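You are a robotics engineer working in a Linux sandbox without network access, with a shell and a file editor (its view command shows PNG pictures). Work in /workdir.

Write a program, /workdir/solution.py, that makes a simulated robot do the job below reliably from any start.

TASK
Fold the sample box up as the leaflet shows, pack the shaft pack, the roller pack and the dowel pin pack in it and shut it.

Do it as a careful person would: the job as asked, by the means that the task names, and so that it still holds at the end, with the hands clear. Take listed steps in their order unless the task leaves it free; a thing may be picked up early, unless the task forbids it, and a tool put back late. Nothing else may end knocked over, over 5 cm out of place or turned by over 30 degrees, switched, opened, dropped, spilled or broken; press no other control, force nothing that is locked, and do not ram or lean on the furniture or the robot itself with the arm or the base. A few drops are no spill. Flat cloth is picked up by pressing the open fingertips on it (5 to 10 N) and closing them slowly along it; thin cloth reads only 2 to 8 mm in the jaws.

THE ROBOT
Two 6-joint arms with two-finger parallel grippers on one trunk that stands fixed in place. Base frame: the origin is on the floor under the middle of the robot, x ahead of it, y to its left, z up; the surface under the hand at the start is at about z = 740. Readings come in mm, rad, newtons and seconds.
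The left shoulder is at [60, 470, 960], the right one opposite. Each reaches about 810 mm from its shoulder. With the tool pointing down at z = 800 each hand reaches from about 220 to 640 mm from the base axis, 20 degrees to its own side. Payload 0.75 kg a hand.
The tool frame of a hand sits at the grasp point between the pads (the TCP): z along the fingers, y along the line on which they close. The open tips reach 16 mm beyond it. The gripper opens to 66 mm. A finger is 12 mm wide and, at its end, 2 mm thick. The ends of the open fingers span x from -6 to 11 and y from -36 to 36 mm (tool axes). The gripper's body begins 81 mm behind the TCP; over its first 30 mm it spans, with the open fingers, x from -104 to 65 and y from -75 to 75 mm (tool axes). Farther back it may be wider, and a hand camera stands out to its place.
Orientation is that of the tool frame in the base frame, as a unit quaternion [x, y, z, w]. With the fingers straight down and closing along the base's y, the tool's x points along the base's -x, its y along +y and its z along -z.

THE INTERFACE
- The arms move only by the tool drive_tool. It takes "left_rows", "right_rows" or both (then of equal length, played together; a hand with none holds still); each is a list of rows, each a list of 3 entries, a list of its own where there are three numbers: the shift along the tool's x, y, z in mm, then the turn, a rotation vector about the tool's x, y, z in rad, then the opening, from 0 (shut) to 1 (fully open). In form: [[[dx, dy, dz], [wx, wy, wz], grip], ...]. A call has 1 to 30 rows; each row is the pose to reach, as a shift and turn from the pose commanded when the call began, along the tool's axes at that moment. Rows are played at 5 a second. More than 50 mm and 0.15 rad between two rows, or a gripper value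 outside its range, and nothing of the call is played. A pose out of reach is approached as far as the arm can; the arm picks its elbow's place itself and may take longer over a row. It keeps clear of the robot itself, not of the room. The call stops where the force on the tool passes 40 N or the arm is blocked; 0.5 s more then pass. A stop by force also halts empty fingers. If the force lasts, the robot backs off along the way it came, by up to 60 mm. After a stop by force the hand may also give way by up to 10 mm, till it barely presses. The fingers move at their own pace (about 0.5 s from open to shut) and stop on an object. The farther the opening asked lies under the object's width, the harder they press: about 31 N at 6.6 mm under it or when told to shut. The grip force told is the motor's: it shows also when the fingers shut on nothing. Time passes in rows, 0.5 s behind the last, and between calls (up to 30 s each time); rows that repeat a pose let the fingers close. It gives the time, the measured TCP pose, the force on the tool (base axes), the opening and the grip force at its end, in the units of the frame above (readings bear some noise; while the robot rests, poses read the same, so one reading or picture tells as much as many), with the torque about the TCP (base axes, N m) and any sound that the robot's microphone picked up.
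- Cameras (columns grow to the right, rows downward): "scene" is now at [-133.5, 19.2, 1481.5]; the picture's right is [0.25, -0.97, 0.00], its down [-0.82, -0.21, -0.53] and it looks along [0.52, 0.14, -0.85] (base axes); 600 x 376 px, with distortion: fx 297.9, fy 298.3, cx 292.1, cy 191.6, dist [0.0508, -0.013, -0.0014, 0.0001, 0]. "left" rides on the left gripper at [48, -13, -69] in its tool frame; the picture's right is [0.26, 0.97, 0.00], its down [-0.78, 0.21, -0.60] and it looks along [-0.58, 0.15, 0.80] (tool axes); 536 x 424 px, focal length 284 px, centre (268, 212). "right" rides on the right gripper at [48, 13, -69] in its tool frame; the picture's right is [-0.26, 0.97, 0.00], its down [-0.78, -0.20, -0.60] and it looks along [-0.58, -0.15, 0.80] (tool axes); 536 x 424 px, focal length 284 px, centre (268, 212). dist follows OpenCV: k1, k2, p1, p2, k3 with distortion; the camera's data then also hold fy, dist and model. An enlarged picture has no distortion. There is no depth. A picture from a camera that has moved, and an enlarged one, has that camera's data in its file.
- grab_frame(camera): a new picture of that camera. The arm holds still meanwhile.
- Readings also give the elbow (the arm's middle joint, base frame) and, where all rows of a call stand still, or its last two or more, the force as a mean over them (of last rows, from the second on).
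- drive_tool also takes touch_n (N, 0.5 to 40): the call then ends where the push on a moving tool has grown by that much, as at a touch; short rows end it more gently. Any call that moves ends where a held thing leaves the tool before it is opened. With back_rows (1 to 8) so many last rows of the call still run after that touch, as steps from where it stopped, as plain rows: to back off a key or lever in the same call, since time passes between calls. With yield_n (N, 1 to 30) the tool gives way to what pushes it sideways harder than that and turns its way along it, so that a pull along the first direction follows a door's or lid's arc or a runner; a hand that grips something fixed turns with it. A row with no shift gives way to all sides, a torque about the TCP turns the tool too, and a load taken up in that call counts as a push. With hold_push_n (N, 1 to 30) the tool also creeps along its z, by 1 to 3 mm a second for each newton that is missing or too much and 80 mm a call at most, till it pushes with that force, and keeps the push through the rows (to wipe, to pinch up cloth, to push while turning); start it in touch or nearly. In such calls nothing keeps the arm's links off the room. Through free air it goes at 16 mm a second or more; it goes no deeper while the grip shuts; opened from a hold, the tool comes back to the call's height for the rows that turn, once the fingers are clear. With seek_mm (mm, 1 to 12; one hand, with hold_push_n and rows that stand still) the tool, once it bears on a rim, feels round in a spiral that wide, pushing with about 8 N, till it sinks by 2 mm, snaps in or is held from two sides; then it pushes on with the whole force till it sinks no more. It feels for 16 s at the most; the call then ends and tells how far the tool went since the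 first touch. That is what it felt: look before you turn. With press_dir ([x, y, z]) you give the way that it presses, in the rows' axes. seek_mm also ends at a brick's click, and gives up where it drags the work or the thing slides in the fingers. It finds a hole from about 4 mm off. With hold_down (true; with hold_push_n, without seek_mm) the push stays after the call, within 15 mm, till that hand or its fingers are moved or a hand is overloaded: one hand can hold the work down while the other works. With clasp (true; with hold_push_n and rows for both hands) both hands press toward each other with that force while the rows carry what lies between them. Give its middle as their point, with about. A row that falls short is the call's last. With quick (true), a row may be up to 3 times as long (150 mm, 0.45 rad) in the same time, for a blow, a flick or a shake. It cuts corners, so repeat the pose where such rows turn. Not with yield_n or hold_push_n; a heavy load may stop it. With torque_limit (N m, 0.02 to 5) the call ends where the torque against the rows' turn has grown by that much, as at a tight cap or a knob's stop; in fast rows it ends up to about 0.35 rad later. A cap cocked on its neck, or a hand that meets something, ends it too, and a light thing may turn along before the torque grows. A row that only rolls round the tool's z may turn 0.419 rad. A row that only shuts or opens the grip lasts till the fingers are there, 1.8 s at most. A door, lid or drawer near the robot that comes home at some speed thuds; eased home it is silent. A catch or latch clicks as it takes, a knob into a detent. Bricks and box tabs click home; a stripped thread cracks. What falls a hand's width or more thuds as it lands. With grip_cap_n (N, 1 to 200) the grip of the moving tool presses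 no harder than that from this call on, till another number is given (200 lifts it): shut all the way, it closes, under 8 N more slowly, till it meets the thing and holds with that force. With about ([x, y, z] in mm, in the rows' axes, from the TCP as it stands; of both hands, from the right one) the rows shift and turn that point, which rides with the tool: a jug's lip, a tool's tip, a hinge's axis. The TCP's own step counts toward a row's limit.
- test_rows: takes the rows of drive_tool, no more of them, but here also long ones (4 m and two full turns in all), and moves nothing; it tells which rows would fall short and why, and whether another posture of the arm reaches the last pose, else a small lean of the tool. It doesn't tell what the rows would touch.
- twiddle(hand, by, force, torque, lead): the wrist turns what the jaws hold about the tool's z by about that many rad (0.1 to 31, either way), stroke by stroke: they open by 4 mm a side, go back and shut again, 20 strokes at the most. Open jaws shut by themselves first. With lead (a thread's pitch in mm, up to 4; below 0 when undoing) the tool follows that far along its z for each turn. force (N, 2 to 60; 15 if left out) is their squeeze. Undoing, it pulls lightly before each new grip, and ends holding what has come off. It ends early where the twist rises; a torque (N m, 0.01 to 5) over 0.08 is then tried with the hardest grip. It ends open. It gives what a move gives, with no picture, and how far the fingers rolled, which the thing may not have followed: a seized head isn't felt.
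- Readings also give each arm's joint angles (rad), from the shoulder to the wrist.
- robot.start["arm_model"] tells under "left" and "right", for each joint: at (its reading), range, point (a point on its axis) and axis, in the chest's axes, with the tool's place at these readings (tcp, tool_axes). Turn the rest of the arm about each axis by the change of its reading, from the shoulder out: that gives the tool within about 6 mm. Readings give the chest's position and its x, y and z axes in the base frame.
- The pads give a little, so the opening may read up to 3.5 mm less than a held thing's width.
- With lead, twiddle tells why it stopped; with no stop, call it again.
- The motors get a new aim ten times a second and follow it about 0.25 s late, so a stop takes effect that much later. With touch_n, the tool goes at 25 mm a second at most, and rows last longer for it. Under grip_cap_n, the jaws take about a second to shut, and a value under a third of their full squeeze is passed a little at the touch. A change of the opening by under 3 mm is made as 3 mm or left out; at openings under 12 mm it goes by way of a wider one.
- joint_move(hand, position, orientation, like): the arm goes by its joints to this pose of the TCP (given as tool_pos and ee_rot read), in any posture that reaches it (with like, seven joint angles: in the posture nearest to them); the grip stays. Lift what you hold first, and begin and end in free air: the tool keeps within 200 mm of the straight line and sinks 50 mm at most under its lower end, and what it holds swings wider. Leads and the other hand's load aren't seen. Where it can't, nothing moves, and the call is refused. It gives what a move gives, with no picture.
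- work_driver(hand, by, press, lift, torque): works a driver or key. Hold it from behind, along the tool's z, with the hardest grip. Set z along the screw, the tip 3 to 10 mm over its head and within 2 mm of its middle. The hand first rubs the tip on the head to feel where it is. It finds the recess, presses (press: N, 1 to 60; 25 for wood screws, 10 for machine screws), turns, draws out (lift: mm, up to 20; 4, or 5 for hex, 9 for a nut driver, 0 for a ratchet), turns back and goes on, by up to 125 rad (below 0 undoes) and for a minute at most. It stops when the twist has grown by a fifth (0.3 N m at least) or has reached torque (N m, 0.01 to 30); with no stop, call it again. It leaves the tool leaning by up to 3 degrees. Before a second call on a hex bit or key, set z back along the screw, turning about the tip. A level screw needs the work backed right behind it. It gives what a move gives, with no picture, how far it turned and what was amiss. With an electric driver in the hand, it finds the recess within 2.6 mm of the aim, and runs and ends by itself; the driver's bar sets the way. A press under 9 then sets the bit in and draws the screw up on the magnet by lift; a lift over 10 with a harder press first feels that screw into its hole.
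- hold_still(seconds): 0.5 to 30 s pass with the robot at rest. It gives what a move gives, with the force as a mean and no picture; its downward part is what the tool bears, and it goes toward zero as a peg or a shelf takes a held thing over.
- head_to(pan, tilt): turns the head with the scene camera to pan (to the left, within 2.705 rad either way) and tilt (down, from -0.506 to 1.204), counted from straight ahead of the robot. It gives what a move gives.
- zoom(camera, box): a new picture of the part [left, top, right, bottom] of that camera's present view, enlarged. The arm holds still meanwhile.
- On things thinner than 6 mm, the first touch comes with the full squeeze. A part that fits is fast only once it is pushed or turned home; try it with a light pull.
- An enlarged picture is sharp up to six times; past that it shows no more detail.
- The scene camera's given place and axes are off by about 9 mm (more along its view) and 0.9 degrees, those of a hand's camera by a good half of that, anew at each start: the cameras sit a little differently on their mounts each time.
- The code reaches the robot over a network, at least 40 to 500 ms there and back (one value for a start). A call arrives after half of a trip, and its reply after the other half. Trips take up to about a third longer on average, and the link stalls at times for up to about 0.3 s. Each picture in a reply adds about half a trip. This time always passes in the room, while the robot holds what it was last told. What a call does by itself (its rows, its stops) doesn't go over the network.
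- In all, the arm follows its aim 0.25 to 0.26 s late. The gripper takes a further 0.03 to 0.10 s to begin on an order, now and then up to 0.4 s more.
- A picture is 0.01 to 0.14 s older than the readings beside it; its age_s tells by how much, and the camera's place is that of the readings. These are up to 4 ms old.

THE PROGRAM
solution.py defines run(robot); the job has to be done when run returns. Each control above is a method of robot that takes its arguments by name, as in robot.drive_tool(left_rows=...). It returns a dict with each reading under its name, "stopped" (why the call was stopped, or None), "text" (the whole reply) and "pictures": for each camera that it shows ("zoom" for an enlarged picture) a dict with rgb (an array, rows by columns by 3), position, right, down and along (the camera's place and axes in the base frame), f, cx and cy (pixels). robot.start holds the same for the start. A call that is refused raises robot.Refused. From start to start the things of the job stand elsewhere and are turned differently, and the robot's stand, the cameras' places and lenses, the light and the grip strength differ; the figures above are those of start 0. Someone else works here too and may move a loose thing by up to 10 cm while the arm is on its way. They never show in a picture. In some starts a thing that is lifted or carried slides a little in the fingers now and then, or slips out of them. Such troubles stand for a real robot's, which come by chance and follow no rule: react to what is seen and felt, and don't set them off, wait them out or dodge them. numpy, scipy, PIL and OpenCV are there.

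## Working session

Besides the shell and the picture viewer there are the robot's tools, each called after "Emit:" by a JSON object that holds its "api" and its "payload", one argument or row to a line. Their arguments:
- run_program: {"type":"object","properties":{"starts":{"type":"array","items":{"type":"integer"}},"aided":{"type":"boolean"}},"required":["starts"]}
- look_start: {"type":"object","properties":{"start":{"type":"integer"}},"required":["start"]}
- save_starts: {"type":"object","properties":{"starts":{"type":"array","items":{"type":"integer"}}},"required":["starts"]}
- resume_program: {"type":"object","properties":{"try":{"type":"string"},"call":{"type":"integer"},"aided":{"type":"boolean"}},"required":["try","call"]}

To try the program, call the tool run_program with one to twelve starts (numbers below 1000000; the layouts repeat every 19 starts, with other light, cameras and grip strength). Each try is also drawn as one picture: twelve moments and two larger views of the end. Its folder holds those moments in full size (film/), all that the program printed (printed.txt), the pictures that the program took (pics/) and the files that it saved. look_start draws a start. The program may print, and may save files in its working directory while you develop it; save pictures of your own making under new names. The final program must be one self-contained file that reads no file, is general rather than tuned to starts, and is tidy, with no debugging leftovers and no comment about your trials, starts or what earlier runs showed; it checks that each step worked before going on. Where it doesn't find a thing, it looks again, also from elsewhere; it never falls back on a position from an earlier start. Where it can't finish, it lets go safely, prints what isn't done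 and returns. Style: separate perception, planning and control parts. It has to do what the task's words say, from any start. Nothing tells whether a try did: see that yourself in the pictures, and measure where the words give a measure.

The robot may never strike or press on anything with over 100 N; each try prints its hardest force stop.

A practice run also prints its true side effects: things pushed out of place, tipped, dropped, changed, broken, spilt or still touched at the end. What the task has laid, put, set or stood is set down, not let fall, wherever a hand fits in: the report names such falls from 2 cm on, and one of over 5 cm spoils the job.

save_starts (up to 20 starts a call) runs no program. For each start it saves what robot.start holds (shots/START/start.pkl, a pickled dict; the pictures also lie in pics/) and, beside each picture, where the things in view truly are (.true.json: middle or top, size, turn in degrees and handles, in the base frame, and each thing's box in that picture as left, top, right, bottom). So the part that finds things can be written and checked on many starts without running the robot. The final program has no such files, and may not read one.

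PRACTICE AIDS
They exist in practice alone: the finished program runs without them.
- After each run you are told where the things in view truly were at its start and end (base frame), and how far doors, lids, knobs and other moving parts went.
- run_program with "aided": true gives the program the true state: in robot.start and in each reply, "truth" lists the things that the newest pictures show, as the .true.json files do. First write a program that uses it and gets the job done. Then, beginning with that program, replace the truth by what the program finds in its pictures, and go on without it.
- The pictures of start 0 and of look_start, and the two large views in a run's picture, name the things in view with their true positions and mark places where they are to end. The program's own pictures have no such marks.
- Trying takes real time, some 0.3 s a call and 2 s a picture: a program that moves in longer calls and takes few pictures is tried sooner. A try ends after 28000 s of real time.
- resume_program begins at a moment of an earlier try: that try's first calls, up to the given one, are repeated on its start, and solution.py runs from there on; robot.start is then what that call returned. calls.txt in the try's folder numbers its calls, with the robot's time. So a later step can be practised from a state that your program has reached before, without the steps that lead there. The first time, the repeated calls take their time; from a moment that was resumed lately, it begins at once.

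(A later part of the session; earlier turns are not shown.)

```bash
cd /workdir && cat src/hands.py
```

```text
FREE = np.zeros(3)


def slack(path):
    """The same poses with no push."""
    return [Step(step.pose, force=FREE) for step in path]


class Hands:
    """What the hands can do. Each skill also tells the world what it expects to have changed."""

    def __init__(self, world, control, room):
        self.world, self.control, self.room, self.held = world, control, room, None

    def rise(self, hand, height=105):
        """Lifts the fingertips straight up to this height over the table, if they are lower."""
        C = self.control
        low = TABLE + height - apply(C.goal(hand), (0, 0, TIP))[2]
        if low > 5:
            C.go(hand, Step(force=FREE), raised(C.goal(hand), min(10, low)), raised(C.goal(hand), low), step=45)

    def travel(self, hand, T):
        self.rise(hand)
        self.control.jump(hand, T)

    def rest(self, hand):
        self.travel(hand, pose(aim(0, 0), (260, -560 * SIDE[hand], 1000)))

    def stand_back(self, hand, u, v, tilt=10, height=180):
        """Stands back toward the hand's own end of the box, with the camera on a place of it."""
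        box = self.world.box()
        self.travel(hand, self.room.view(hand, apply(box, (u, v, 0)), box[:3, :3] @ aim(90 * SIDE[hand], tilt), height))
        if self.control.arms[hand].step.width < OPEN:
            self.control.go(hand, Step(width=OPEN))

    def withdraw(self):
        """Gets both hands clear from wherever they are. A pack in the hand is set down first."""
        C = self.control
        if C.carrying and C.arms["right"].width > 12:
            for _ in range(14):
                if C.miss("right")[2] < 9:
                    C.go("right", raised(C.goal("right"), -8), step=8, hold=1)
        C.carrying = False
        for hand in HANDS + HANDS:
            T = C.tool(hand)
            if apply(T, (0, 0, TIP))[2] < TABLE + 140:
                with contextlib.suppress(Stopped):
                    width = min(C.arms[hand].width + (12 if C.arms[hand].width > 4 else 0), OPEN)
                    C.go(hand, Step(force=FREE), Step(width=width), Step(), raised(backed(T, 30), 10), step=15, grip_cap_n=200)
                    self.rise(hand, 160)
        self.let_go()
        for hand in HANDS:
            self.rest(hand)
            C.go(hand, Step(width=OPEN), grip_cap_n=200)

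    def approach(self, hand, T, width, within, hover=12):
        """Comes down to just over a pose and lines up there."""
        self.travel(hand, raised(T, 85))
        self.control.go(hand, Step(raised(T, 60), width), raised(T, hover), step=25)
        self.control.settle(hand, within, level=True)

    def press(self, force, width, **places):
        """Sets the fingertips of each hand on the card and presses."""
        C = self.control
        for hand, T in places.items():
            self.travel(hand, raised(T, 95))
        C.play({h: [Step(raised(T, 70), width), raised(T, 15)] for h, T in places.items()})
        C.play({h: [T, Step(force=-force * UP, at=(0, 0, TIP))] for h, T in places.items()}, step=6, hold=1)

    def hold(self, name):
        """Holds the blank down at one of the HOLDS, till let_go."""
        hand, T = HOLDS[name]
        self.press(16, 2, **{hand: self.world.box() @ T})
        self.held = name
        self.world.nudge(2, 0.5)
        if name == "back wall":
            self.world.expect(back=(0, 0.05), lid=(0, 0.05), base=(self.world.angle("base") + self.world.angle("back"), 4))

    def let_go(self):
        if self.held == "back wall":
            self.rise("left", 180)
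            self.world.expect(base=(0, 0.05), back=(self.world.angle("base"), 6), lid=(0, 2))
        if self.held:
            hand, self.held = HOLDS[self.held][0], None
            self.stand_back(hand, 0, -120 if hand == "right" else 40)

    def drag(self, goal):
        """Slides the blank toward a new pose under lightly pressing fingers, as far as they follow it in one go."""
        C, start, force = self.control, self.world.box(), 5.0
        mm, angle = gap(start, goal)
        share = min(1.0, 140 / (mm + 1), 0.45 / (angle + 0.01))
        end = blend(start, goal, share * 1.12)
        grips = self.room.drag_grips(start, end)
        if len(grips) == 1:
            end = pose(start[:3, :3], end[:3, 3])
        self.press(force, OPEN, **{h: start @ G for h, G in grips.items()})
        paths = {}
        for hand, G in grips.items():
            poses = [blend(start, end, t) @ G for t in np.linspace(0, 1, 5)]
            paths[hand] = [Step(b, force=force * (0.25 * unit(b[:3, 3] - a[:3, 3] + 1e-6) - UP)) for a, b in zip(poses, poses[1:])]
        self.world.place(blend(start, end, 0.88), 5 + 0.1 * mm * share, 3 * (3 - len(grips)))
        C.play(paths, step=10, spin=0.04, hold=1)
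        for hand in grips:
            C.settle(hand, within=3, tries=2, level=True)
        eased = {h: pose(C.goal(h)[:3, :3], np.append(C.tool(h)[:2, 3], C.goal(h)[2, 3])) for h in grips}
        C.play({h: [Step(T, force=-force * UP), Step(force=FREE), raised(T, 10), raised(T, 102)] for h, T in eased.items()})

    def carry(self, goal):
        """The right hand takes the tray lightly by its front wall and slides it to a new pose."""
        C, start = self.control, self.world.box()
        self.approach("right", start @ FRONT_GRIP, 40, 2.0, hover=40)
        C.go("right", start @ FRONT_GRIP, Step(width=6), hold=2, step=20)
        grip = inv(start) @ C.tool("right")
        C.go("right", *[blend(start, goal, t) @ FRONT_GRIP for t in np.linspace(0, 1, 5)[1:]], step=15, spin=0.06, hold=1)
        C.settle("right", 3.0, tries=2, level=True)
        self.world.place(C.tool("right") @ inv(grip), 4, 2)
        C.go("right", Step(width=40), Step(), raised(C.goal("right"), 90))

    def lift_edge(self, panel, squeeze):
        """Prises a flat panel's edge off the table: one fingertip stands by the crease, the other squeezes the edge and rises."""
        C, hand, fork = self.control, worker(panel), Fork(self.world.box(), panel, *LIFTS[panel])

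        def anchored():
            return np.append(apply(inv(fork.frame) @ C.tool(hand), fork.finger(-1, C.arms[hand].width))[:2], CARD / 2)

        T = fork.pose(-1, lift_anchor(fork), -1)
        self.approach(hand, T, OPEN, 1.0)
        C.go(hand, T, Step(force=-LIFT_PRESS * UP, at=fork.finger(-1)), step=5, hold=1)
        C.go(hand, lift_step(fork, anchored(), -1, min(fork.length - anchored()[0], OPEN)), hold=3, grip_cap_n=squeeze)
        C.go(hand, *lift_path(fork, anchored()), spin=0.05)
        T = C.goal(hand)
        C.go(hand, Step(width=min(C.arms[hand].width + 4, OPEN), force=FREE), raised(T, 3), Step(width=OPEN), backed(T, 25),
             raised(backed(T, 25), 80), grip_cap_n=200)
        self.world.nudge(3, 2)
        self.world.expect(**{panel: (10, 9)})

    def push_over(self, panel, peak):
        """Bends a lifted panel far past upright, since the card springs about half the way back."""
        C, W, fork = self.control, self.world, Fork(self.world.box(), panel, *PUSHES[panel])
        path = push_over_path(fork, W.angle(panel), peak)
        self.approach("left", path[0].pose, OPEN, 1.5, hover=25)
        C.go("left", path[0], step=20)
        C.go("left", *path[1:], step=8, hold=1)
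        C.settle("left", 2.0, tries=2)
        if peak > 165:
            C.go("left", Step(force=-6 * UP), hold=1)
        back = slack(push_over_path(fork, 85, peak)[-2:0:-1])
        C.go("left", *back, raised(back[-1].pose, 70), step=15)
        W.nudge()
        W.expect(**{panel: (rest_after(peak), 5)}, **{ear: (-25, 10) for ear in EARS if PANELS[ear].parent == panel})

    def fold_ear(self, ear):
        C, W, hand, side = self.control, self.world, worker(ear), PANELS[ear].parent
        turn_in, sweep, pinch = ear_paths(W.box(), ear, W.angle(side))
        if W.angle(ear) < 30:
            self.travel(hand, raised(turn_in[0].pose, 95))
            C.go(hand, Step(raised(turn_in[0].pose, 60), OPEN), turn_in[0], step=25)
            C.go(hand, *turn_in[1:], step=8)
            C.go(hand, *slack(turn_in[-2:2:-1]), raised(turn_in[3].pose, 70), step=25)
        else:
            self.travel(hand, raised(sweep[0].pose, 75))
        C.go(hand, Step(raised(sweep[0].pose, 45), sweep[0].width), sweep[0], step=25)
        C.go(hand, *sweep[1:], step=8)
        C.settle(hand, 2.0, tries=2)
        C.go(hand, *pinch[3:], hold=1)
        C.go(hand, *pinch[::-1], raised(pinch[0].pose, 75), step=15)
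        W.nudge()
        W.expect(**{ear: (86, 8), side: (W.angle(side), 3)})

    def wedge(self, hand, path, step):
        """Slides the lower finger in under a lifted edge and along the path."""
        self.approach(hand, path[0].pose, OPEN, 2.0, hover=15)
        self.control.go(hand, path[0], step=20)
        self.control.settle(hand, 1.0)
        self.control.go(hand, *path[1:], step=step)

    def curl_front(self):
        fork = Fork(self.world.box(), "front", 0, 0)
        path = curl_path(fork)
        self.wedge("right", path, 8)
        self.control.go("right", *slack(path[-2:-4:-1]), shift(fork.direction(65 * X_AXIS)) @ path[-3].pose, step=15)
        self.world.nudge()
        self.world.expect(front=(22, 9), top=(2, 4), inner=(self.world.angle("inner"), 5))

    def fold_knee(self):
        C, fork = self.control, Fork(self.world.box(), "front", 0, 0)
        path = knee_path(fork, self.world.angle("front") + 3)
        self.approach("right", shift(fork.direction(15 * X_AXIS)) @ path[0].pose, path[0].width, 3.0, hover=0)
        C.go("right", *path, step=8)
        C.go("right", Step(force=-7 * UP), hold=1)
        C.go("right", *slack(path[-2:-5:-1]), shift(fork.direction(50 * X_AXIS)) @ path[-4].pose, step=15)
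        self.world.nudge()
        self.world.expect(front=(10, 6), top=(6, 8), inner=(80, 12))

    def roll_front(self):
        """Stands the front wall up, rolls the inner wall down behind it and keeps the two lightly pinched. Tells whether they met."""
        C, fork = self.control, Fork(self.world.box(), "front", ROLL_AT, 0)
        path = roll_path(fork)
        self.approach("right", shift(fork.direction((50, 0, 25))) @ path[0].pose, OPEN, 3.0, hover=0)
        C.go("right", path[0])
        C.settle("right", 1.0)
        C.go("right", *path[1:], step=8, spin=0.06)
        C.go("right", *[Step(fork.pose(1, (0.5, 0, z), 0, w), w, FREE) for w, z in ((14, 20), (10, 17), (6, 14), (4, 12))], hold=2)
        self.world.expect(front=(52, 8), top=(40, 15), inner=(75, 20))
        if C.arms["right"].width > 14:
            C.go("right", *[Step(step.pose, step.width, FREE) for step in path[-1:-7:-1]], raised(path[-6].pose, 50), step=15)
            return False
        C.go("right", Step(width=7.5), hold=2)
        return True

    def seat_front(self):
        """While the right hand pinches the front wall, the left one presses its top till the tabs click. Both let go."""
        C, box, heard = self.control, self.world.box(), self.control.clicks
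        self.let_go()
        T = seat_pose(box, apply(inv(box) @ C.tool("right"), (0, 0, TIP))[1] + 1.5)
        away = shift(box[:3, :3] @ (0, 85, 14)) @ T
        self.travel("left", raised(away, 50))
        C.go("left", Step(raised(away, 30), 0), away, raised(T, 8))
        C.settle("left", 1.0, level=True)
        C.go("left", T, Step(raised(T, -3), force=-12 * UP), step=4, hold=1)
        for force in (24, 31):
            if C.clicks < heard + 2:
                C.go("left", Step(force=-force * UP), hold=1)
        locked = C.clicks >= heard + 2
        C.go("right", Step(width=24), Step(), Step(shift(box[:3, 0] * 20) @ C.goal("right"), 24 if locked else OPEN), hold=1)
        C.go("left", Step(force=FREE), raised(T, 8), away)
        self.stand_back("left", 0, 40)
        self.rise("right")
        self.world.nudge(3, 1.5)
        if locked:
            self.world.expect(front=(90, 0.05), top=(79, 0.05), inner=(101, 0.05), earFL=(89, 0.05), earFR=(89, 0.05))

    def press_front(self):
        """Presses the front wall's top straight down, so that the tabs sit all the way in."""
        T = self.world.box() @ TOP_PRESS
        self.approach("right", T, 0, 1.0, hover=10)
        self.control.go("right", T, Step(force=-31 * UP, at=(0, 0, TIP)), step=4, hold=1)
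        self.rise("right")
        self.world.nudge()

    def raise_back(self):
        fork = Fork(self.world.box(), "back", 0, 0)
        path = back_path(fork)
        self.wedge("left", path, 12)
        out = shift(fork.direction(75 * X_AXIS)) @ path[3].pose
        self.control.go("left", *slack(path[-2:2:-1]), out, raised(out, 130), step=20)
        self.world.nudge(4, 2)
        self.world.expect(back=(20, 10), lid=(0, 3), flap=(self.world.angle("flap"), 8))

    def take_pack(self, T, drawn_in, opening, width, height):
        """Grips a pack, slides it to where the arm can lift it and lifts it. Tells whether it is in the hand."""
        C = self.control
        self.approach("right", T, opening, 1.5, hover=35)
        C.go("right", T, step=15)
        C.go("right", Step(width=0), hold=5, grip_cap_n=20)
        if not -6 < C.arms["right"].width - width < 12:
            C.go("right", Step(width=opening), Step(), Step(), raised(T, 100), grip_cap_n=200)
            return False
        C.carrying = True
        C.go("right", raised(drawn_in, 2), raised(drawn_in, min(height, 15)), raised(drawn_in, height), step=10, hold=1)
        return True

    def put_pack(self, T, width, height):
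        """Carries the pack at this height to over its place, lowers it and lets go."""
        C = self.control
        C.go("right", *self.room.way_round("right", C.goal("right"), raised(T, height)), step=22, spin=0.09)
        C.settle("right", 1.0, level=True)
        if height > 10:
            C.go("right", raised(T, 10), step=15)
            C.settle("right", 1.0, level=True)
        C.go("right", raised(T, -1), step=6, hold=1)
        C.carrying = False
        C.go("right", Step(width=width + 8), Step(), Step(), raised(T, 100), grip_cap_n=200)

    def shove(self, hand, start, end):
        if hand == "left":
            self.rest("right")
        self.approach(hand, start, 0, 3.0, hover=30)
        self.control.go(hand, start, end, blend(end, start, 0.2), step=12)
        self.rest(hand)
        self.control.go(hand, Step(width=OPEN))

    def swing_lid(self):
        """The left hand stands the back wall up, leans the lid over the box and stays there."""
        C, section = self.control, Section(self.world.box(), BEHIND)
        path = swing_path(section)
        start = shift(section.box[:3, 1] * 15) @ path[0].pose
        self.travel("left", raised(start, 130))
        C.go("left", Step(raised(start, 40), 0), path[0], step=25)
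        C.go("left", *path[1:], step=14)
        C.go("left", *lean_path(section, 2), spin=0.06, hold=1)
        self.world.nudge(3, 1)
        self.world.expect(back=(89, 3), lid=(55, 6))

    def tuck_flap(self):
        """The right hand brings the lid down with its flap inside the front wall. Tells whether the lid went home."""
        C, section = self.control, Section(self.world.box(), BEFORE)
        path = tuck_path(section)
        self.travel("right", raised(path[0].pose, 55))
        C.go("right", Step(raised(path[0].pose, 20), OPEN), path[0])
        C.settle("right", 1.0)
        C.go("right", *path[1:], step=6, spin=0.06)
        C.go("right", section.step(1, lid_touch(9), 12, 52), section.step(1, lid_touch(9), 10, OPEN), hold=1)
        C.go("right", section.step(1, lid_touch(5), 12, OPEN), step=4, hold=1)
        if C.miss("right")[2] > 8:
            return False
        C.go("right", section.step(1, lid_touch(0), 14, OPEN, (0, -2)), step=4, hold=1)
        C.go("right", Step(force=-8 * UP), hold=1)
        self.world.expect(back=(89, 3), lid=(90, 3), flap=(88, 3))
        return True

    def leave_lid(self):
        C = self.control
        T = backed(C.goal("left"), 60)
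        C.go("left", Step(force=FREE), T, raised(T, 80))
        self.rise("right", 150)
```

```bash
cd /workdir && cat src/plan.py src/control.py
```

```text
def view_pose(hand, target, R, height):
    """Tool pose with these axes whose camera looks at the target from this height above it."""
    look = R @ np.array([-0.58, -0.15 * SIDE[hand], 0.8])
    return tool_at(target - look * height / max(-look[2], 0.3), R, (48, 13 * SIDE[hand], -69))


def pressing(point, R):
    """Tool pose whose fingertips stand on a point with their lowest corners."""
    return tool_at(np.add(point, UP * (6 * abs(R[2, 0]) + abs(R[2, 1]))), R)


def raised(T, mm):
    return shift(0, 0, mm) @ T


def backed(T, mm):
    return T @ shift(0, 0, -mm)


def crease_frame(panel, along):
    """Frame on a crease of the flat blank, this far from its middle: x toward the free edge, z up."""
    p = PANELS[panel]
    out = np.cross(UP, p.axis)
    out = out * np.sign(out[:2] @ (p.outline.mean(0) - p.crease[:2]))
    return pose(np.column_stack([out, np.cross(UP, out), UP]), p.crease + np.abs(np.cross(UP, out)) * along)


def reach_of(panel):
    """Distance from a panel's crease to its free edge."""
    return float(apply(inv(crease_frame(panel, 0)), np.pad(PANELS[panel].outline, ((0, 0), (0, 1))))[:, 0].max())


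def spoke(degrees):
    """Direction of a panel folded by this angle, in its crease frame."""
    return np.array([math.cos(math.radians(degrees)), 0.0, math.sin(math.radians(degrees))])


class Fork:
    """The open hand astride a crease: the inner finger toward the base, the outer one toward the free edge."""

    def __init__(self, box, panel, along, azimuth, tilt=0.0):
        frame = crease_frame(panel, along)
        self.frame, self.R, self.length = box @ frame, frame[:3, :3].T @ aim(azimuth, tilt), reach_of(panel)
        self.panel, self.side = panel, np.sign(self.R[0, 1])

    def finger(self, which, width=OPEN):
        """Tool point of the inner (-1) or the outer (1) fingertip."""
        return np.array([6 * np.sign(round(-self.R[2, 0], 2)), which * self.side * width / 2, TIP])

    def pose(self, which, point, tilt=0.0, width=OPEN):
        """Tool pose with that fingertip at a point of the crease frame, turned about the crease by tilt."""
        return self.frame @ tool_at(point, rot(-Y_AXIS * math.radians(tilt)) @ self.R, self.finger(which, width))

    def direction(self, vector):
        return self.frame[:3, :3] @ vector


def under(length, angle):
    """The point of a panel's outer face at this distance from its crease."""
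    return length * spoke(angle) - CARD / 2 * spoke(angle + 90)


# How each panel is lifted and pushed over: the fork's place along the crease, its azimuth and its tilt.
LIFTS = {"sideR": (35, -90, 0), "sideL": (35, -90, 0), "inner": (0, 0, 0), "flap": (0, 0, 0), "wingR": (235, -90, 6), "wingL": (235, -90, 6)}
PUSHES = {"sideR": (55, -90, 18), "sideL": (55, -90, 18), "flap": (0, 0, 0), "wingR": (230, -90, 12), "wingL": (230, -90, 12)}
LIFT_PRESS, LIFT_PUSH, ROLL_AT = 26.0, 5.0, 30.0


def worker(panel):
    """The right hand works at the front of the box, the left one everywhere else."""
    return "right" if panel in ("front", "inner", "earFL", "earFR") else "left"


def lift_anchor(fork):
    """Where the inner fingertip stands. By the inner wall it pins the narrow wall top, so that only the wall's own crease gives."""
    return np.array([-2.5 if fork.panel == "inner" else max(fork.length + 3.5 - OPEN, -15), 0, CARD / 2])


def lift_step(fork, anchor, tilt, width):
    """The hand presses on the inner fingertip and inward, so that this one doesn't slide when the outer one squeezes the edge."""
    return Step(fork.pose(-1, anchor, tilt, width), width - 14, fork.direction((-LIFT_PUSH, 0, -LIFT_PRESS)), fork.finger(-1, width))


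def lift_path(fork, anchor):
    """Turns the hand about the inner fingertip while the outer one, starting just over the table, carries the free edge up."""
    path = []
    spans = np.array([under(fork.length, a) for a in np.arange(-5, 130, 0.25)]) - anchor * (1, 0, 1)
    dip = math.degrees(2.9 / (anchor[0] - fork.length))
    for tilt in (dip, *np.linspace(dip, 36, 6)):
        width = spans[np.argmin(np.abs(spans @ spoke(tilt + 90) + 2))] @ spoke(tilt)
        path.append(lift_step(fork, anchor + UP * 2 * spoke(tilt)[2], tilt, width))
    return path


def peak_for(rest):
    """How far a crease has to be bent so that it springs back to this angle."""
    return (rest + 19) / 0.69


def rest_after(peak):
    return 0.69 * peak - 19


def push_point(length, angle, depth=12.0):
    """Where an upright fingertip has to be for a panel to lean on it at this angle."""
    if angle >= 90:
        return under(length - depth, angle)
    edge = under(length, angle)
    height = max(edge[2] - depth, 3.0)
    return np.array([edge[0] - 0.1 * (edge[2] - height), 0, height])


def push_over_path(fork, start, end):
    """The outer finger follows the free edge round the crease, and a little inside it."""
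    path = [Step(fork.pose(1, push_point(fork.length, start) + 6 * X_AXIS), OPEN)]
    for a in np.linspace(start, end, int((end - start) / 9) + 2):
        push = 1.2 * (spoke(a + 90) if a > 90 else -X_AXIS)
        path.append(Step(fork.pose(1, push_point(fork.length, a)), force=fork.direction(push), at=fork.finger(1)))
    return path


EAR_TURN = ((43, 36, 66), (24, 45, 66), (2, 47, 66), (-16, 45, 66), (-32, 36, 66), (-43, 22, 66), (-48, 6, 66), (-48, -6, 66))
EAR_SWEEP = ((-8, 56, 30), (-22, 38, 36), (-32, 20, 46), (-38, 2, 52), (-39, -14, 52), (-37, -25, 48))


def pushing(fork, finger, stations, force):
    """A path through stations (point, tilt, opening) on which that fingertip pushes ahead."""
    points = [s[0] for s in stations]
    pushes = [np.zeros(3)] + [force * unit(b - a) for a, b in zip(points, points[1:])]
    return [Step(fork.pose(finger, p, t, w), w, fork.direction(f), fork.finger(finger, w)) for (p, t, w), f in zip(stations, pushes)]


def ear_paths(box, ear, side_angle):
    """The outer fingertip turns an ear in, the inner one sweeps it on, and both pinch it against its side wall."""
    fork = Fork(box, PANELS[ear].parent, 0, 90 * SIDE[worker(ear)], 26)
    way = np.sign(fork.frame[:3, 1] @ box[:3, 1]) * (1 if "B" in ear else -1)

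    def round_hinge(hinge, finger, stations):
        return pushing(fork, finger, [(hinge + (out, way * (78.5 + beyond), 0), 0, width) for out, beyond, width in stations], 1.0)

    sweep = round_hinge(51 * spoke(side_angle) - 20 * UP, -1, EAR_SWEEP)
    anchor = np.append(4.0, apply(inv(fork.frame) @ sweep[-1].pose, (0, 0, TIP))[1:])
    pinch = [Step(fork.pose(1, anchor, 0, w), w, np.zeros(3)) for w in np.linspace(OPEN, 16.5, 7)]
    return round_hinge(np.array([2.0, 0, 8]), 1, EAR_TURN), sweep, pinch


def on_inner_wall(front, top, inner, distance):
    """A point on the inner wall's outer face for these three crease angles, in the front crease's frame."""
    return WALL * spoke(front) + 7 * spoke(front + top) + under(distance, front + top + inner)


def curl_path(fork):
    """The lower finger wedges under the inner wall's edge and takes the front wall part of the way up."""
    points = [np.array([118.0, 0, 0.5]), np.array([96.0, 0, 1.0])] + [under(85, a) for a in (12, 28, 42, 56, 64)]
    return pushing(fork, 1, [(p, -35, OPEN) for p in points], 0.8)


def knee_path(fork, front):
    """Folds the inner wall back onto the front wall. The shut fingers' overhanging face keeps the front wall down."""
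    stations = []
    for angles, tilt in (((front, 0, 10), -8), ((front * 0.7, 6, 30), -4), ((front * 0.3, 10, 55), 0), ((0, 12, 85), 0), ((0, 12, 115), 0),
                         ((0, 12, 145), 0), ((0, 24, 157), 0)):
        face = max(sum(angles), 115 + tilt)
        stations.append((on_inner_wall(*angles, 50.5) - 16 * spoke(face) + 2 * spoke(face - 90), tilt, 3.0))
    return pushing(fork, -1, [(stations[0][0] + 12 * X_AXIS, -8, 3.0)] + stations, 1.0)


def roll_path(fork):
    """The outer finger wedges the front wall up and holds it there while the inner one rolls the inner wall down."""
    stations = [(np.array([72.0, 0, 0.5]), -42, OPEN), (np.array([50.0, 0, 1.5]), -42, OPEN)]
    stations += [(under(r, a), tilt, OPEN) for a, r, tilt in ((22, 47, -44), (45, 48, -48), (65, 49, -48), (80, 47, -45), (88, 43, -42))]
    for top, inner, tilt in ((10, 85, -36), (25, 95, -27), (38, 102, -17), (52, 108, -8), (60, 110, -3)):
        point = on_inner_wall(89, top, inner, 39)
        width = (CARD / 2 - point[0]) / spoke(tilt)[0]
        stations.append((point + width * spoke(tilt), tilt, width))
    return pushing(fork, 1, stations, 0.8)


def seat_pose(box, v):
    """The shut fingers' edge on the front wall's top, leaning out of the way of the hand that holds the wall."""
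    return box @ pressing((-72, v, 59), rot(-Y_AXIS * math.radians(28)) @ aim(-90, 6))


def back_path(fork):
    """The lower finger wedges under the flap and carries the lid up till the back wall stands."""
    points = [np.array([262.0, 0, 0.5]), np.array([236.0, 0, 1.0])] + [under(r, a) for r, a in ((218, 5), (203, 14), (195, 26))]
    points += [under(192, a) for a in np.linspace(38, 90, 5)]
    return pushing(fork, 1, [(p, -42, OPEN) for p in points], 0.5)


LID = 153.0
BEHIND, BEFORE = 1, -1


class Section:
    """The hand working in an upright plane along the box's v axis, one finger above the other."""

    def __init__(self, box, end):
        self.box, self.end = box, end

    def pose(self, which, point, tilt, width):
        """Tool pose with the upper (1) or lower (-1) fingertip at (v, z), leaning in from its end of the box by tilt."""
        R = rot(-X_AXIS * self.end * math.radians(tilt)) @ aim(0, 0)
        return self.box @ tool_at((0, *point), R, self.finger(which, width))

    def finger(self, which, width):
        return np.array([0.0, -which * self.end * width / 2, TIP])

    def step(self, which, point, tilt, width, force=(0, 0)):
        return Step(self.pose(which, point, tilt, width), width, self.box[:3, :3] @ (0, *force), self.finger(which, width))


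def on_lid(ajar, along, below):
    """(v, z) of a point of the lid, with the back wall upright and the lid this many degrees open."""
    c, s = math.cos(math.radians(ajar)), math.sin(math.radians(ajar))
    return np.array([HALF_V - along * c - below * s, WALL + CARD / 2 + along * s - below * c])


def swing_path(section):
    """The shut fingers lift the lid by its far end, then slide down it and spread till the lower one holds the back wall."""
    def behind(radius, angle):
        return under(radius, angle)[::2] + (HALF_V, CARD / 2)

    path = [section.step(1, (HALF_V + 235, 22), 52, 0), section.step(1, (HALF_V + 192, 22), 52, 0)]
    path += [section.step(1, behind(r, a), tilt, 0) for r, a, tilt in ((188, 18, 54), (186, 34, 58), (184, 50, 62), (178, 65, 66), (160, 78, 70), (130, 85, 72))]
    return path + [section.step(-1, (HALF_V + 14, 48), 72, 55), section.step(-1, (HALF_V + 1.5, 42), 72, OPEN, (-3, 0))]


def lean_path(section, force):
    """The hand turns about the fingertip on the back wall, so that the upper one leans the lid over."""
    return [section.step(-1, (HALF_V + 1.5, 42), tilt, OPEN, (-force, 0)) for tilt in (64, 56, 49, 43)]


TUCK = ((34, -82, 122), (29, -81, 111), (28, -70, 103), (27, -60, 97), (27, -53, 94), (20, -55, 77), (14, -58, 63), (9, -61, 62))


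def lid_touch(ajar):
    return on_lid(ajar, LID - 40, -CARD / 2)


def tuck_path(section):
    """The upper fingertip brings the lid down while the lower one keeps the flap bent well inside the front wall."""
    path = []
    for k, (ajar, *lower) in enumerate(TUCK):
        span = lid_touch(ajar) - lower
        path.append(section.step(-1, lower, math.degrees(math.atan2(span[1], span[0])), min(np.linalg.norm(span), OPEN), (float(k > 2), 0)))
    return path


# Tool poses in the box frame.
HOLDS = {"base front": ("right", pressing((0, -60, CARD), aim(90, 40))), "base back": ("left", pressing((0, 52, CARD), aim(-90, 38))),
         "tray": ("right", pressing((0, -25, CARD), aim(90, 13))), "back wall": ("right", pressing((0, 102, CARD), aim(90, 39)))}
FRONT_GRIP = tool_at((0, -78, 28), aim(0, 0))
TOP_PRESS = pressing((0, -77.5, 57), aim(90, 0))

# Where the packs go: u, v and turn in the box frame.
BERTHS = {"shaft pack": (0, 46, 0), "roller pack": (-35, -14, 90), "dowel pin pack": (30, -14, 90)}


def berth(box, name):
    u, v, yaw = BERTHS[name]
    return box @ pose(rot(UP * math.radians(yaw)), (u, v, CARD))


def stage_poses():
    """For each stage of the work, the poses that the hands must be able to take: (hand, pose in the box frame, under load)."""
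    box = np.eye(4)

    def along(hand, path, every):
        return [(hand, step.pose, False) for step in path[:-1:every] + path[-1:]]

    def lifting(panel):
        fork = Fork(box, panel, *LIFTS[panel])
        return [(worker(panel), T, True) for T in (fork.pose(-1, lift_anchor(fork), -1), lift_path(fork, lift_anchor(fork))[-1].pose)]

    def bending(panel, hold):
        return lifting(panel) + along("left", push_over_path(Fork(box, panel, *PUSHES[panel]), 15, 160), 9) + [(*HOLDS[hold], True)]

    def ears(names, hold):
        return [p for ear in names for path in ear_paths(box, ear, 88) for p in along(worker(ear), path, 4)] + [(*HOLDS[hold], True)]

    front, behind = Fork(box, "front", 0, 0), Section(box, BEHIND)
    rolling = curl_path(front) + knee_path(front, 27) + roll_path(Fork(box, "front", ROLL_AT, 0))
    return {"sideR": bending("sideR", "base front"), "sideL": bending("sideL", "base front"),
            "back ears": ears(("earBL", "earBR"), "base front"), "front ears": ears(("earFL", "earFR"), "base back"),
            "front": lifting("inner") + along("right", rolling, 3) + [("left", seat_pose(box, -78), True), (*HOLDS["base back"], True)],
            "back": lifting("flap") + along("left", back_path(Fork(box, "back", 0, 0)), 3) + [(*HOLDS["tray"], True)],
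            "wingR": bending("wingR", "back wall"), "wingL": bending("wingL", "back wall"), "flap": bending("flap", "back wall"),
            "packs": [("right", berth(box, name) @ tool_at(10 * UP, aim(0, 0)), True) for name in PACKS],
            "lid": along("left", swing_path(behind) + lean_path(behind, 0), 3) + along("right", tuck_path(Section(box, BEFORE)), 3)}


class Stopped(Exception):
    """A step can't go on: a move ended early, or a check failed."""


STIFFNESS = np.array([43.0, 265.0, 227.0, 120.0, 120.0, 10.4])


class Step:
    """A point of a path: the tool's pose, the opening (mm) and the force (N) it exerts at a tool point. None keeps what was."""

    def __init__(self, pose=None, width=None, force=None, at=None):
        self.pose, self.width, self.force, self.at = pose, width, force, at

    def after(self, before):
        return Step(*(b if a is None else a for a, b in zip(vars(self).values(), vars(before).values())))

    def toward(self, other, t):
        force, at = ((1 - t) * np.asarray(a, float) + t * np.asarray(b, float) for a, b in ((self.force, other.force), (self.at, other.at)))
        return Step(blend(self.pose, other.pose, t), other.width, force, at)


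def joints_near(hand, T, near):
    """Of the two wrist postures for a pose, the one nearer to the given joint angles."""
    q = joints_for(hand, T)
    if q is None:
        return None
    other = q * [1, 1, 1, 1, -1, 1] - np.array([0, 0, 0, 1, 0, 1]) * np.copysign(math.pi, q)
    return min((q, other), key=lambda c: np.abs(c - near)[3:].sum())


def lag(q, way):
    """How far the joints rest from their command, by friction and weight, after moving this way (-1 to 1 each)."""
    upper, fore = UPPER * math.sin(q[1] + CRANK), FORE * math.sin(q[1] + q[2])
    hand = WRIST * (math.sin(q[1] + q[2]) * math.cos(q[4]) + math.cos(q[1] + q[2]) * math.sin(q[4]) * math.cos(q[3]))
    rising = np.array([-0.07, 0.38, -0.15, -0.30, -0.22, -0.22])
    falling = np.array([0.13, 2.05 + 0.004 * (upper + fore - 500), 0.75 + 0.0035 * (fore + hand - 300), 0.05, 0.25, 0.25])
    return np.radians(rising * (1 + way) + falling * (1 - way)) / 2


class Arm:
    """What is known of one arm: its readings and its last command."""

    def __init__(self, hand):
        self.hand = hand
        self.way, self.trim = np.zeros(6), np.zeros(6)
        self.q = self.read = self.width = self.force = self.command = self.step = self.wanted = self.driven = None

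    def take(self, reply):
        h = self.hand
        self.q = np.delete(np.array(reply[h + "_joint angles"], float), 2)
        self.read = pose(forward(h, self.q)[0][:3, :3], reply[h + "_tool_pos"])
        self.width = reply[h + "_width"]
        self.force = np.array(reply.get(h + "_mean force", reply[h + "_ft_force"]))


class Control:
    """Moves the hands along true poses, making up for joint offsets, friction and the joints' give."""

    def __init__(self, robot, world):
        self.robot, self.world, self.carrying, self.clicks = robot, world, False, 0
        self.arms = {h: Arm(h) for h in HANDS}
        self.take(robot.start)
        for hand in HANDS:
            self.restart(hand, OPEN)

    def take(self, reply):
        self.reply = reply
        self.clicks += str(reply.get("heard")).count("click")
        for arm in self.arms.values():
            arm.take(reply)

    def call(self, control, **arguments):
        try:
            self.take(control(**arguments))
        except self.robot.Refused as refusal:
            raise Stopped(str(refusal)) from None

    def restart(self, hand, width):
        """Takes the measured pose for the commanded one, as the robot does after a stop."""
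        arm = self.arms[hand]
        arm.command, arm.wanted, arm.driven, arm.trim = arm.read.copy(), arm.q.copy(), arm.q.copy(), np.zeros(6)
        arm.step = Step(self.tool(hand), width, np.zeros(3), (0, 0, TIP))

    def tool(self, hand):
        arm = self.arms[hand]
        return self.world.tool(hand, arm.q, arm.read)

    def goal(self, hand):
        return self.arms[hand].step.pose

    def miss(self, hand):
        """How far the fingertips are from where they should be."""
        return apply(self.tool(hand), (0, 0, TIP)) - apply(self.goal(hand), (0, 0, TIP))

    def readings_for(self, hand, T, near=None):
        q = joints_for(hand, T) if near is None else joints_near(hand, T, near)
        if q is None:
            raise Stopped(f"the {hand} hand can't reach {np.round(T[:3, 3])}")
        return q - self.world.joint_error(hand, q)

    def jump(self, hand, T):
        """Goes to a pose by the joints, through free air."""
        arm = self.arms[hand]
        q = self.readings_for(hand, T)
        way = np.clip((q - arm.q) / 0.01, -1, 1)
        C = forward(hand, q - lag(q, way))[0]
        self.call(self.robot.joint_move, hand=hand, position=C[:3, 3].tolist(), like=np.insert(q, 2, 0).tolist(),
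                  orientation=Rotation.from_matrix(C[:3, :3]).as_quat().tolist())
        if self.reply["stopped"]:
            self.restart(hand, arm.step.width)
            raise Stopped(self.reply["stopped"])
        arm.command, arm.wanted, arm.driven, arm.way, arm.trim = C, q, q, way, np.zeros(6)
        arm.step = Step(T, force=np.zeros(3)).after(arm.step)

    def go(self, hand, *path, **options):
        self.play({hand: path}, **options)

    def settle(self, hand, within=2.0, tries=3, level=False):
        """Adds to the command what the joints fall short by, until the fingertips are in place (level: at any height)."""
        arm = self.arms[hand]
        for _ in range(tries):
            miss = self.miss(hand) * (1, 1, not level)
            if np.linalg.norm(miss) < within:
                break
            error = self.readings_for(hand, shift(-miss) @ self.tool(hand) if level else self.goal(hand), arm.q) - arm.q
            sticky = np.array([False, True, True, False, False, False])
            beyond = error * arm.way < 0
            clear = np.abs(error) > np.radians(np.where(sticky & beyond, 0.25, 0.05))
            arm.trim = arm.trim + error * (clear & ~(sticky & beyond))
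            arm.way = np.where(clear, np.sign(error), arm.way)
            self.go(hand, Step(), hold=1, trimmed=True)

    def play(self, paths, step=30.0, spin=0.11, hold=0, trimmed=False, wary=False, **options):
        """Plays paths (poses or Steps) for one hand or both; step and spin are the most that a row moves.

        The joints' friction shows as force, so after a first force stop the rest is tried once more, slowly."""
        rows = self.rows(paths, step, spin, hold, trimmed)
        for first in range(0, len(next(iter(rows.values()))), 30):
            chunk = {h: r[first:first + 30] for h, r in rows.items()}
            arguments = {}
            for h, part in chunk.items():
                moves = [(inv(self.arms[h].command) @ row["command"], row["step"].width / OPEN) for row in part]
                arguments[h + "_rows"] = [[D[:3, 3].tolist(), rotvec(D[:3, :3]).tolist(), float(g)] for D, g in moves]
            self.call(self.robot.drive_tool, **arguments, **options)
            for h, part in chunk.items():
                vars(self.arms[h]).update(part[-1])
            trouble = self.reply["stopped"] or next((v for k, v in self.reply.items() if "out of reach" in k), None)
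            if trouble:
                for h in chunk:
                    self.restart(h, self.arms[h].step.width)
                row, short = re.search(r"row (\d+)", trouble), re.search(r"short by ([\d.]+) mm", trouble)
                strained = "passed its limit" in trouble and not wary
                harmless = ("left the tool" in trouble and not self.carrying) or (short and float(short.group(1)) < 8)
                if row is None or not (strained or harmless):
                    raise Stopped(trouble)
                done = first + int(row.group(1)) - strained
                rest = {h: [row["step"] for row in r[done:]] for h, r in rows.items()}
                if rest[h]:
                    return self.play(rest, min(step, 6.0) if strained else step, spin, wary=wary or strained, **options)
                for h, r in rows.items():
                    self.arms[h].step = r[-1]["step"]
                return

    def rows(self, paths, step, spin, hold, trimmed):
        now = {h: self.arms[h].step for h in paths}
        dense = {h: [] for h in paths}
        for i in range(max(len(p) for p in paths.values())):
            entries = {h: p[min(i, len(p) - 1)] for h, p in paths.items()}
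            then = {h: (e if isinstance(e, Step) else Step(e)).after(now[h]) for h, e in entries.items()}
            sizes = [(*gap(now[h].pose, then[h].pose), np.linalg.norm(np.subtract(now[h].force, then[h].force))) for h in paths]
            count = max(1, math.ceil(np.max(np.array(sizes) / (step, spin, 5.0)) - 1e-6))
            for h in paths:
                dense[h] += [now[h].toward(then[h], k / count) for k in range(1, count + 1)]
            now = then
        rows = {h: [] for h in paths}
        for h in paths:
            arm = self.arms[h]
            q, last, way = arm.wanted, arm.driven, arm.way
            for k, s in enumerate(dense[h] + dense[h][-1:] * hold):
                q = self.readings_for(h, s.pose, q)
                trim = arm.trim * (1.0 if trimmed else max(0.0, 1 - (k + 1) / min(3, len(dense[h]))))
                driven = q + levers(h, q, s.at) @ s.force / STIFFNESS
                way = np.clip(way + (driven - last) / math.radians(0.08), -1, 1)
                rows[h].append(dict(command=forward(h, driven + trim - lag(q, way))[0], step=s, wanted=q, driven=driven, way=way, trim=trim))
                last = driven
        for h in paths:
            commands = [self.arms[h].command] + [row["command"] for row in rows[h]]
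            if (np.array([gap(a, b) for a, b in zip(commands, commands[1:])]) > (48.0, 0.147)).any():
                if spin < 0.02:
                    raise Stopped(f"the {h} wrist would have to swing round")
                return self.rows(paths, step * 0.75, spin * 0.75, hold, trimmed)
        return rows
```

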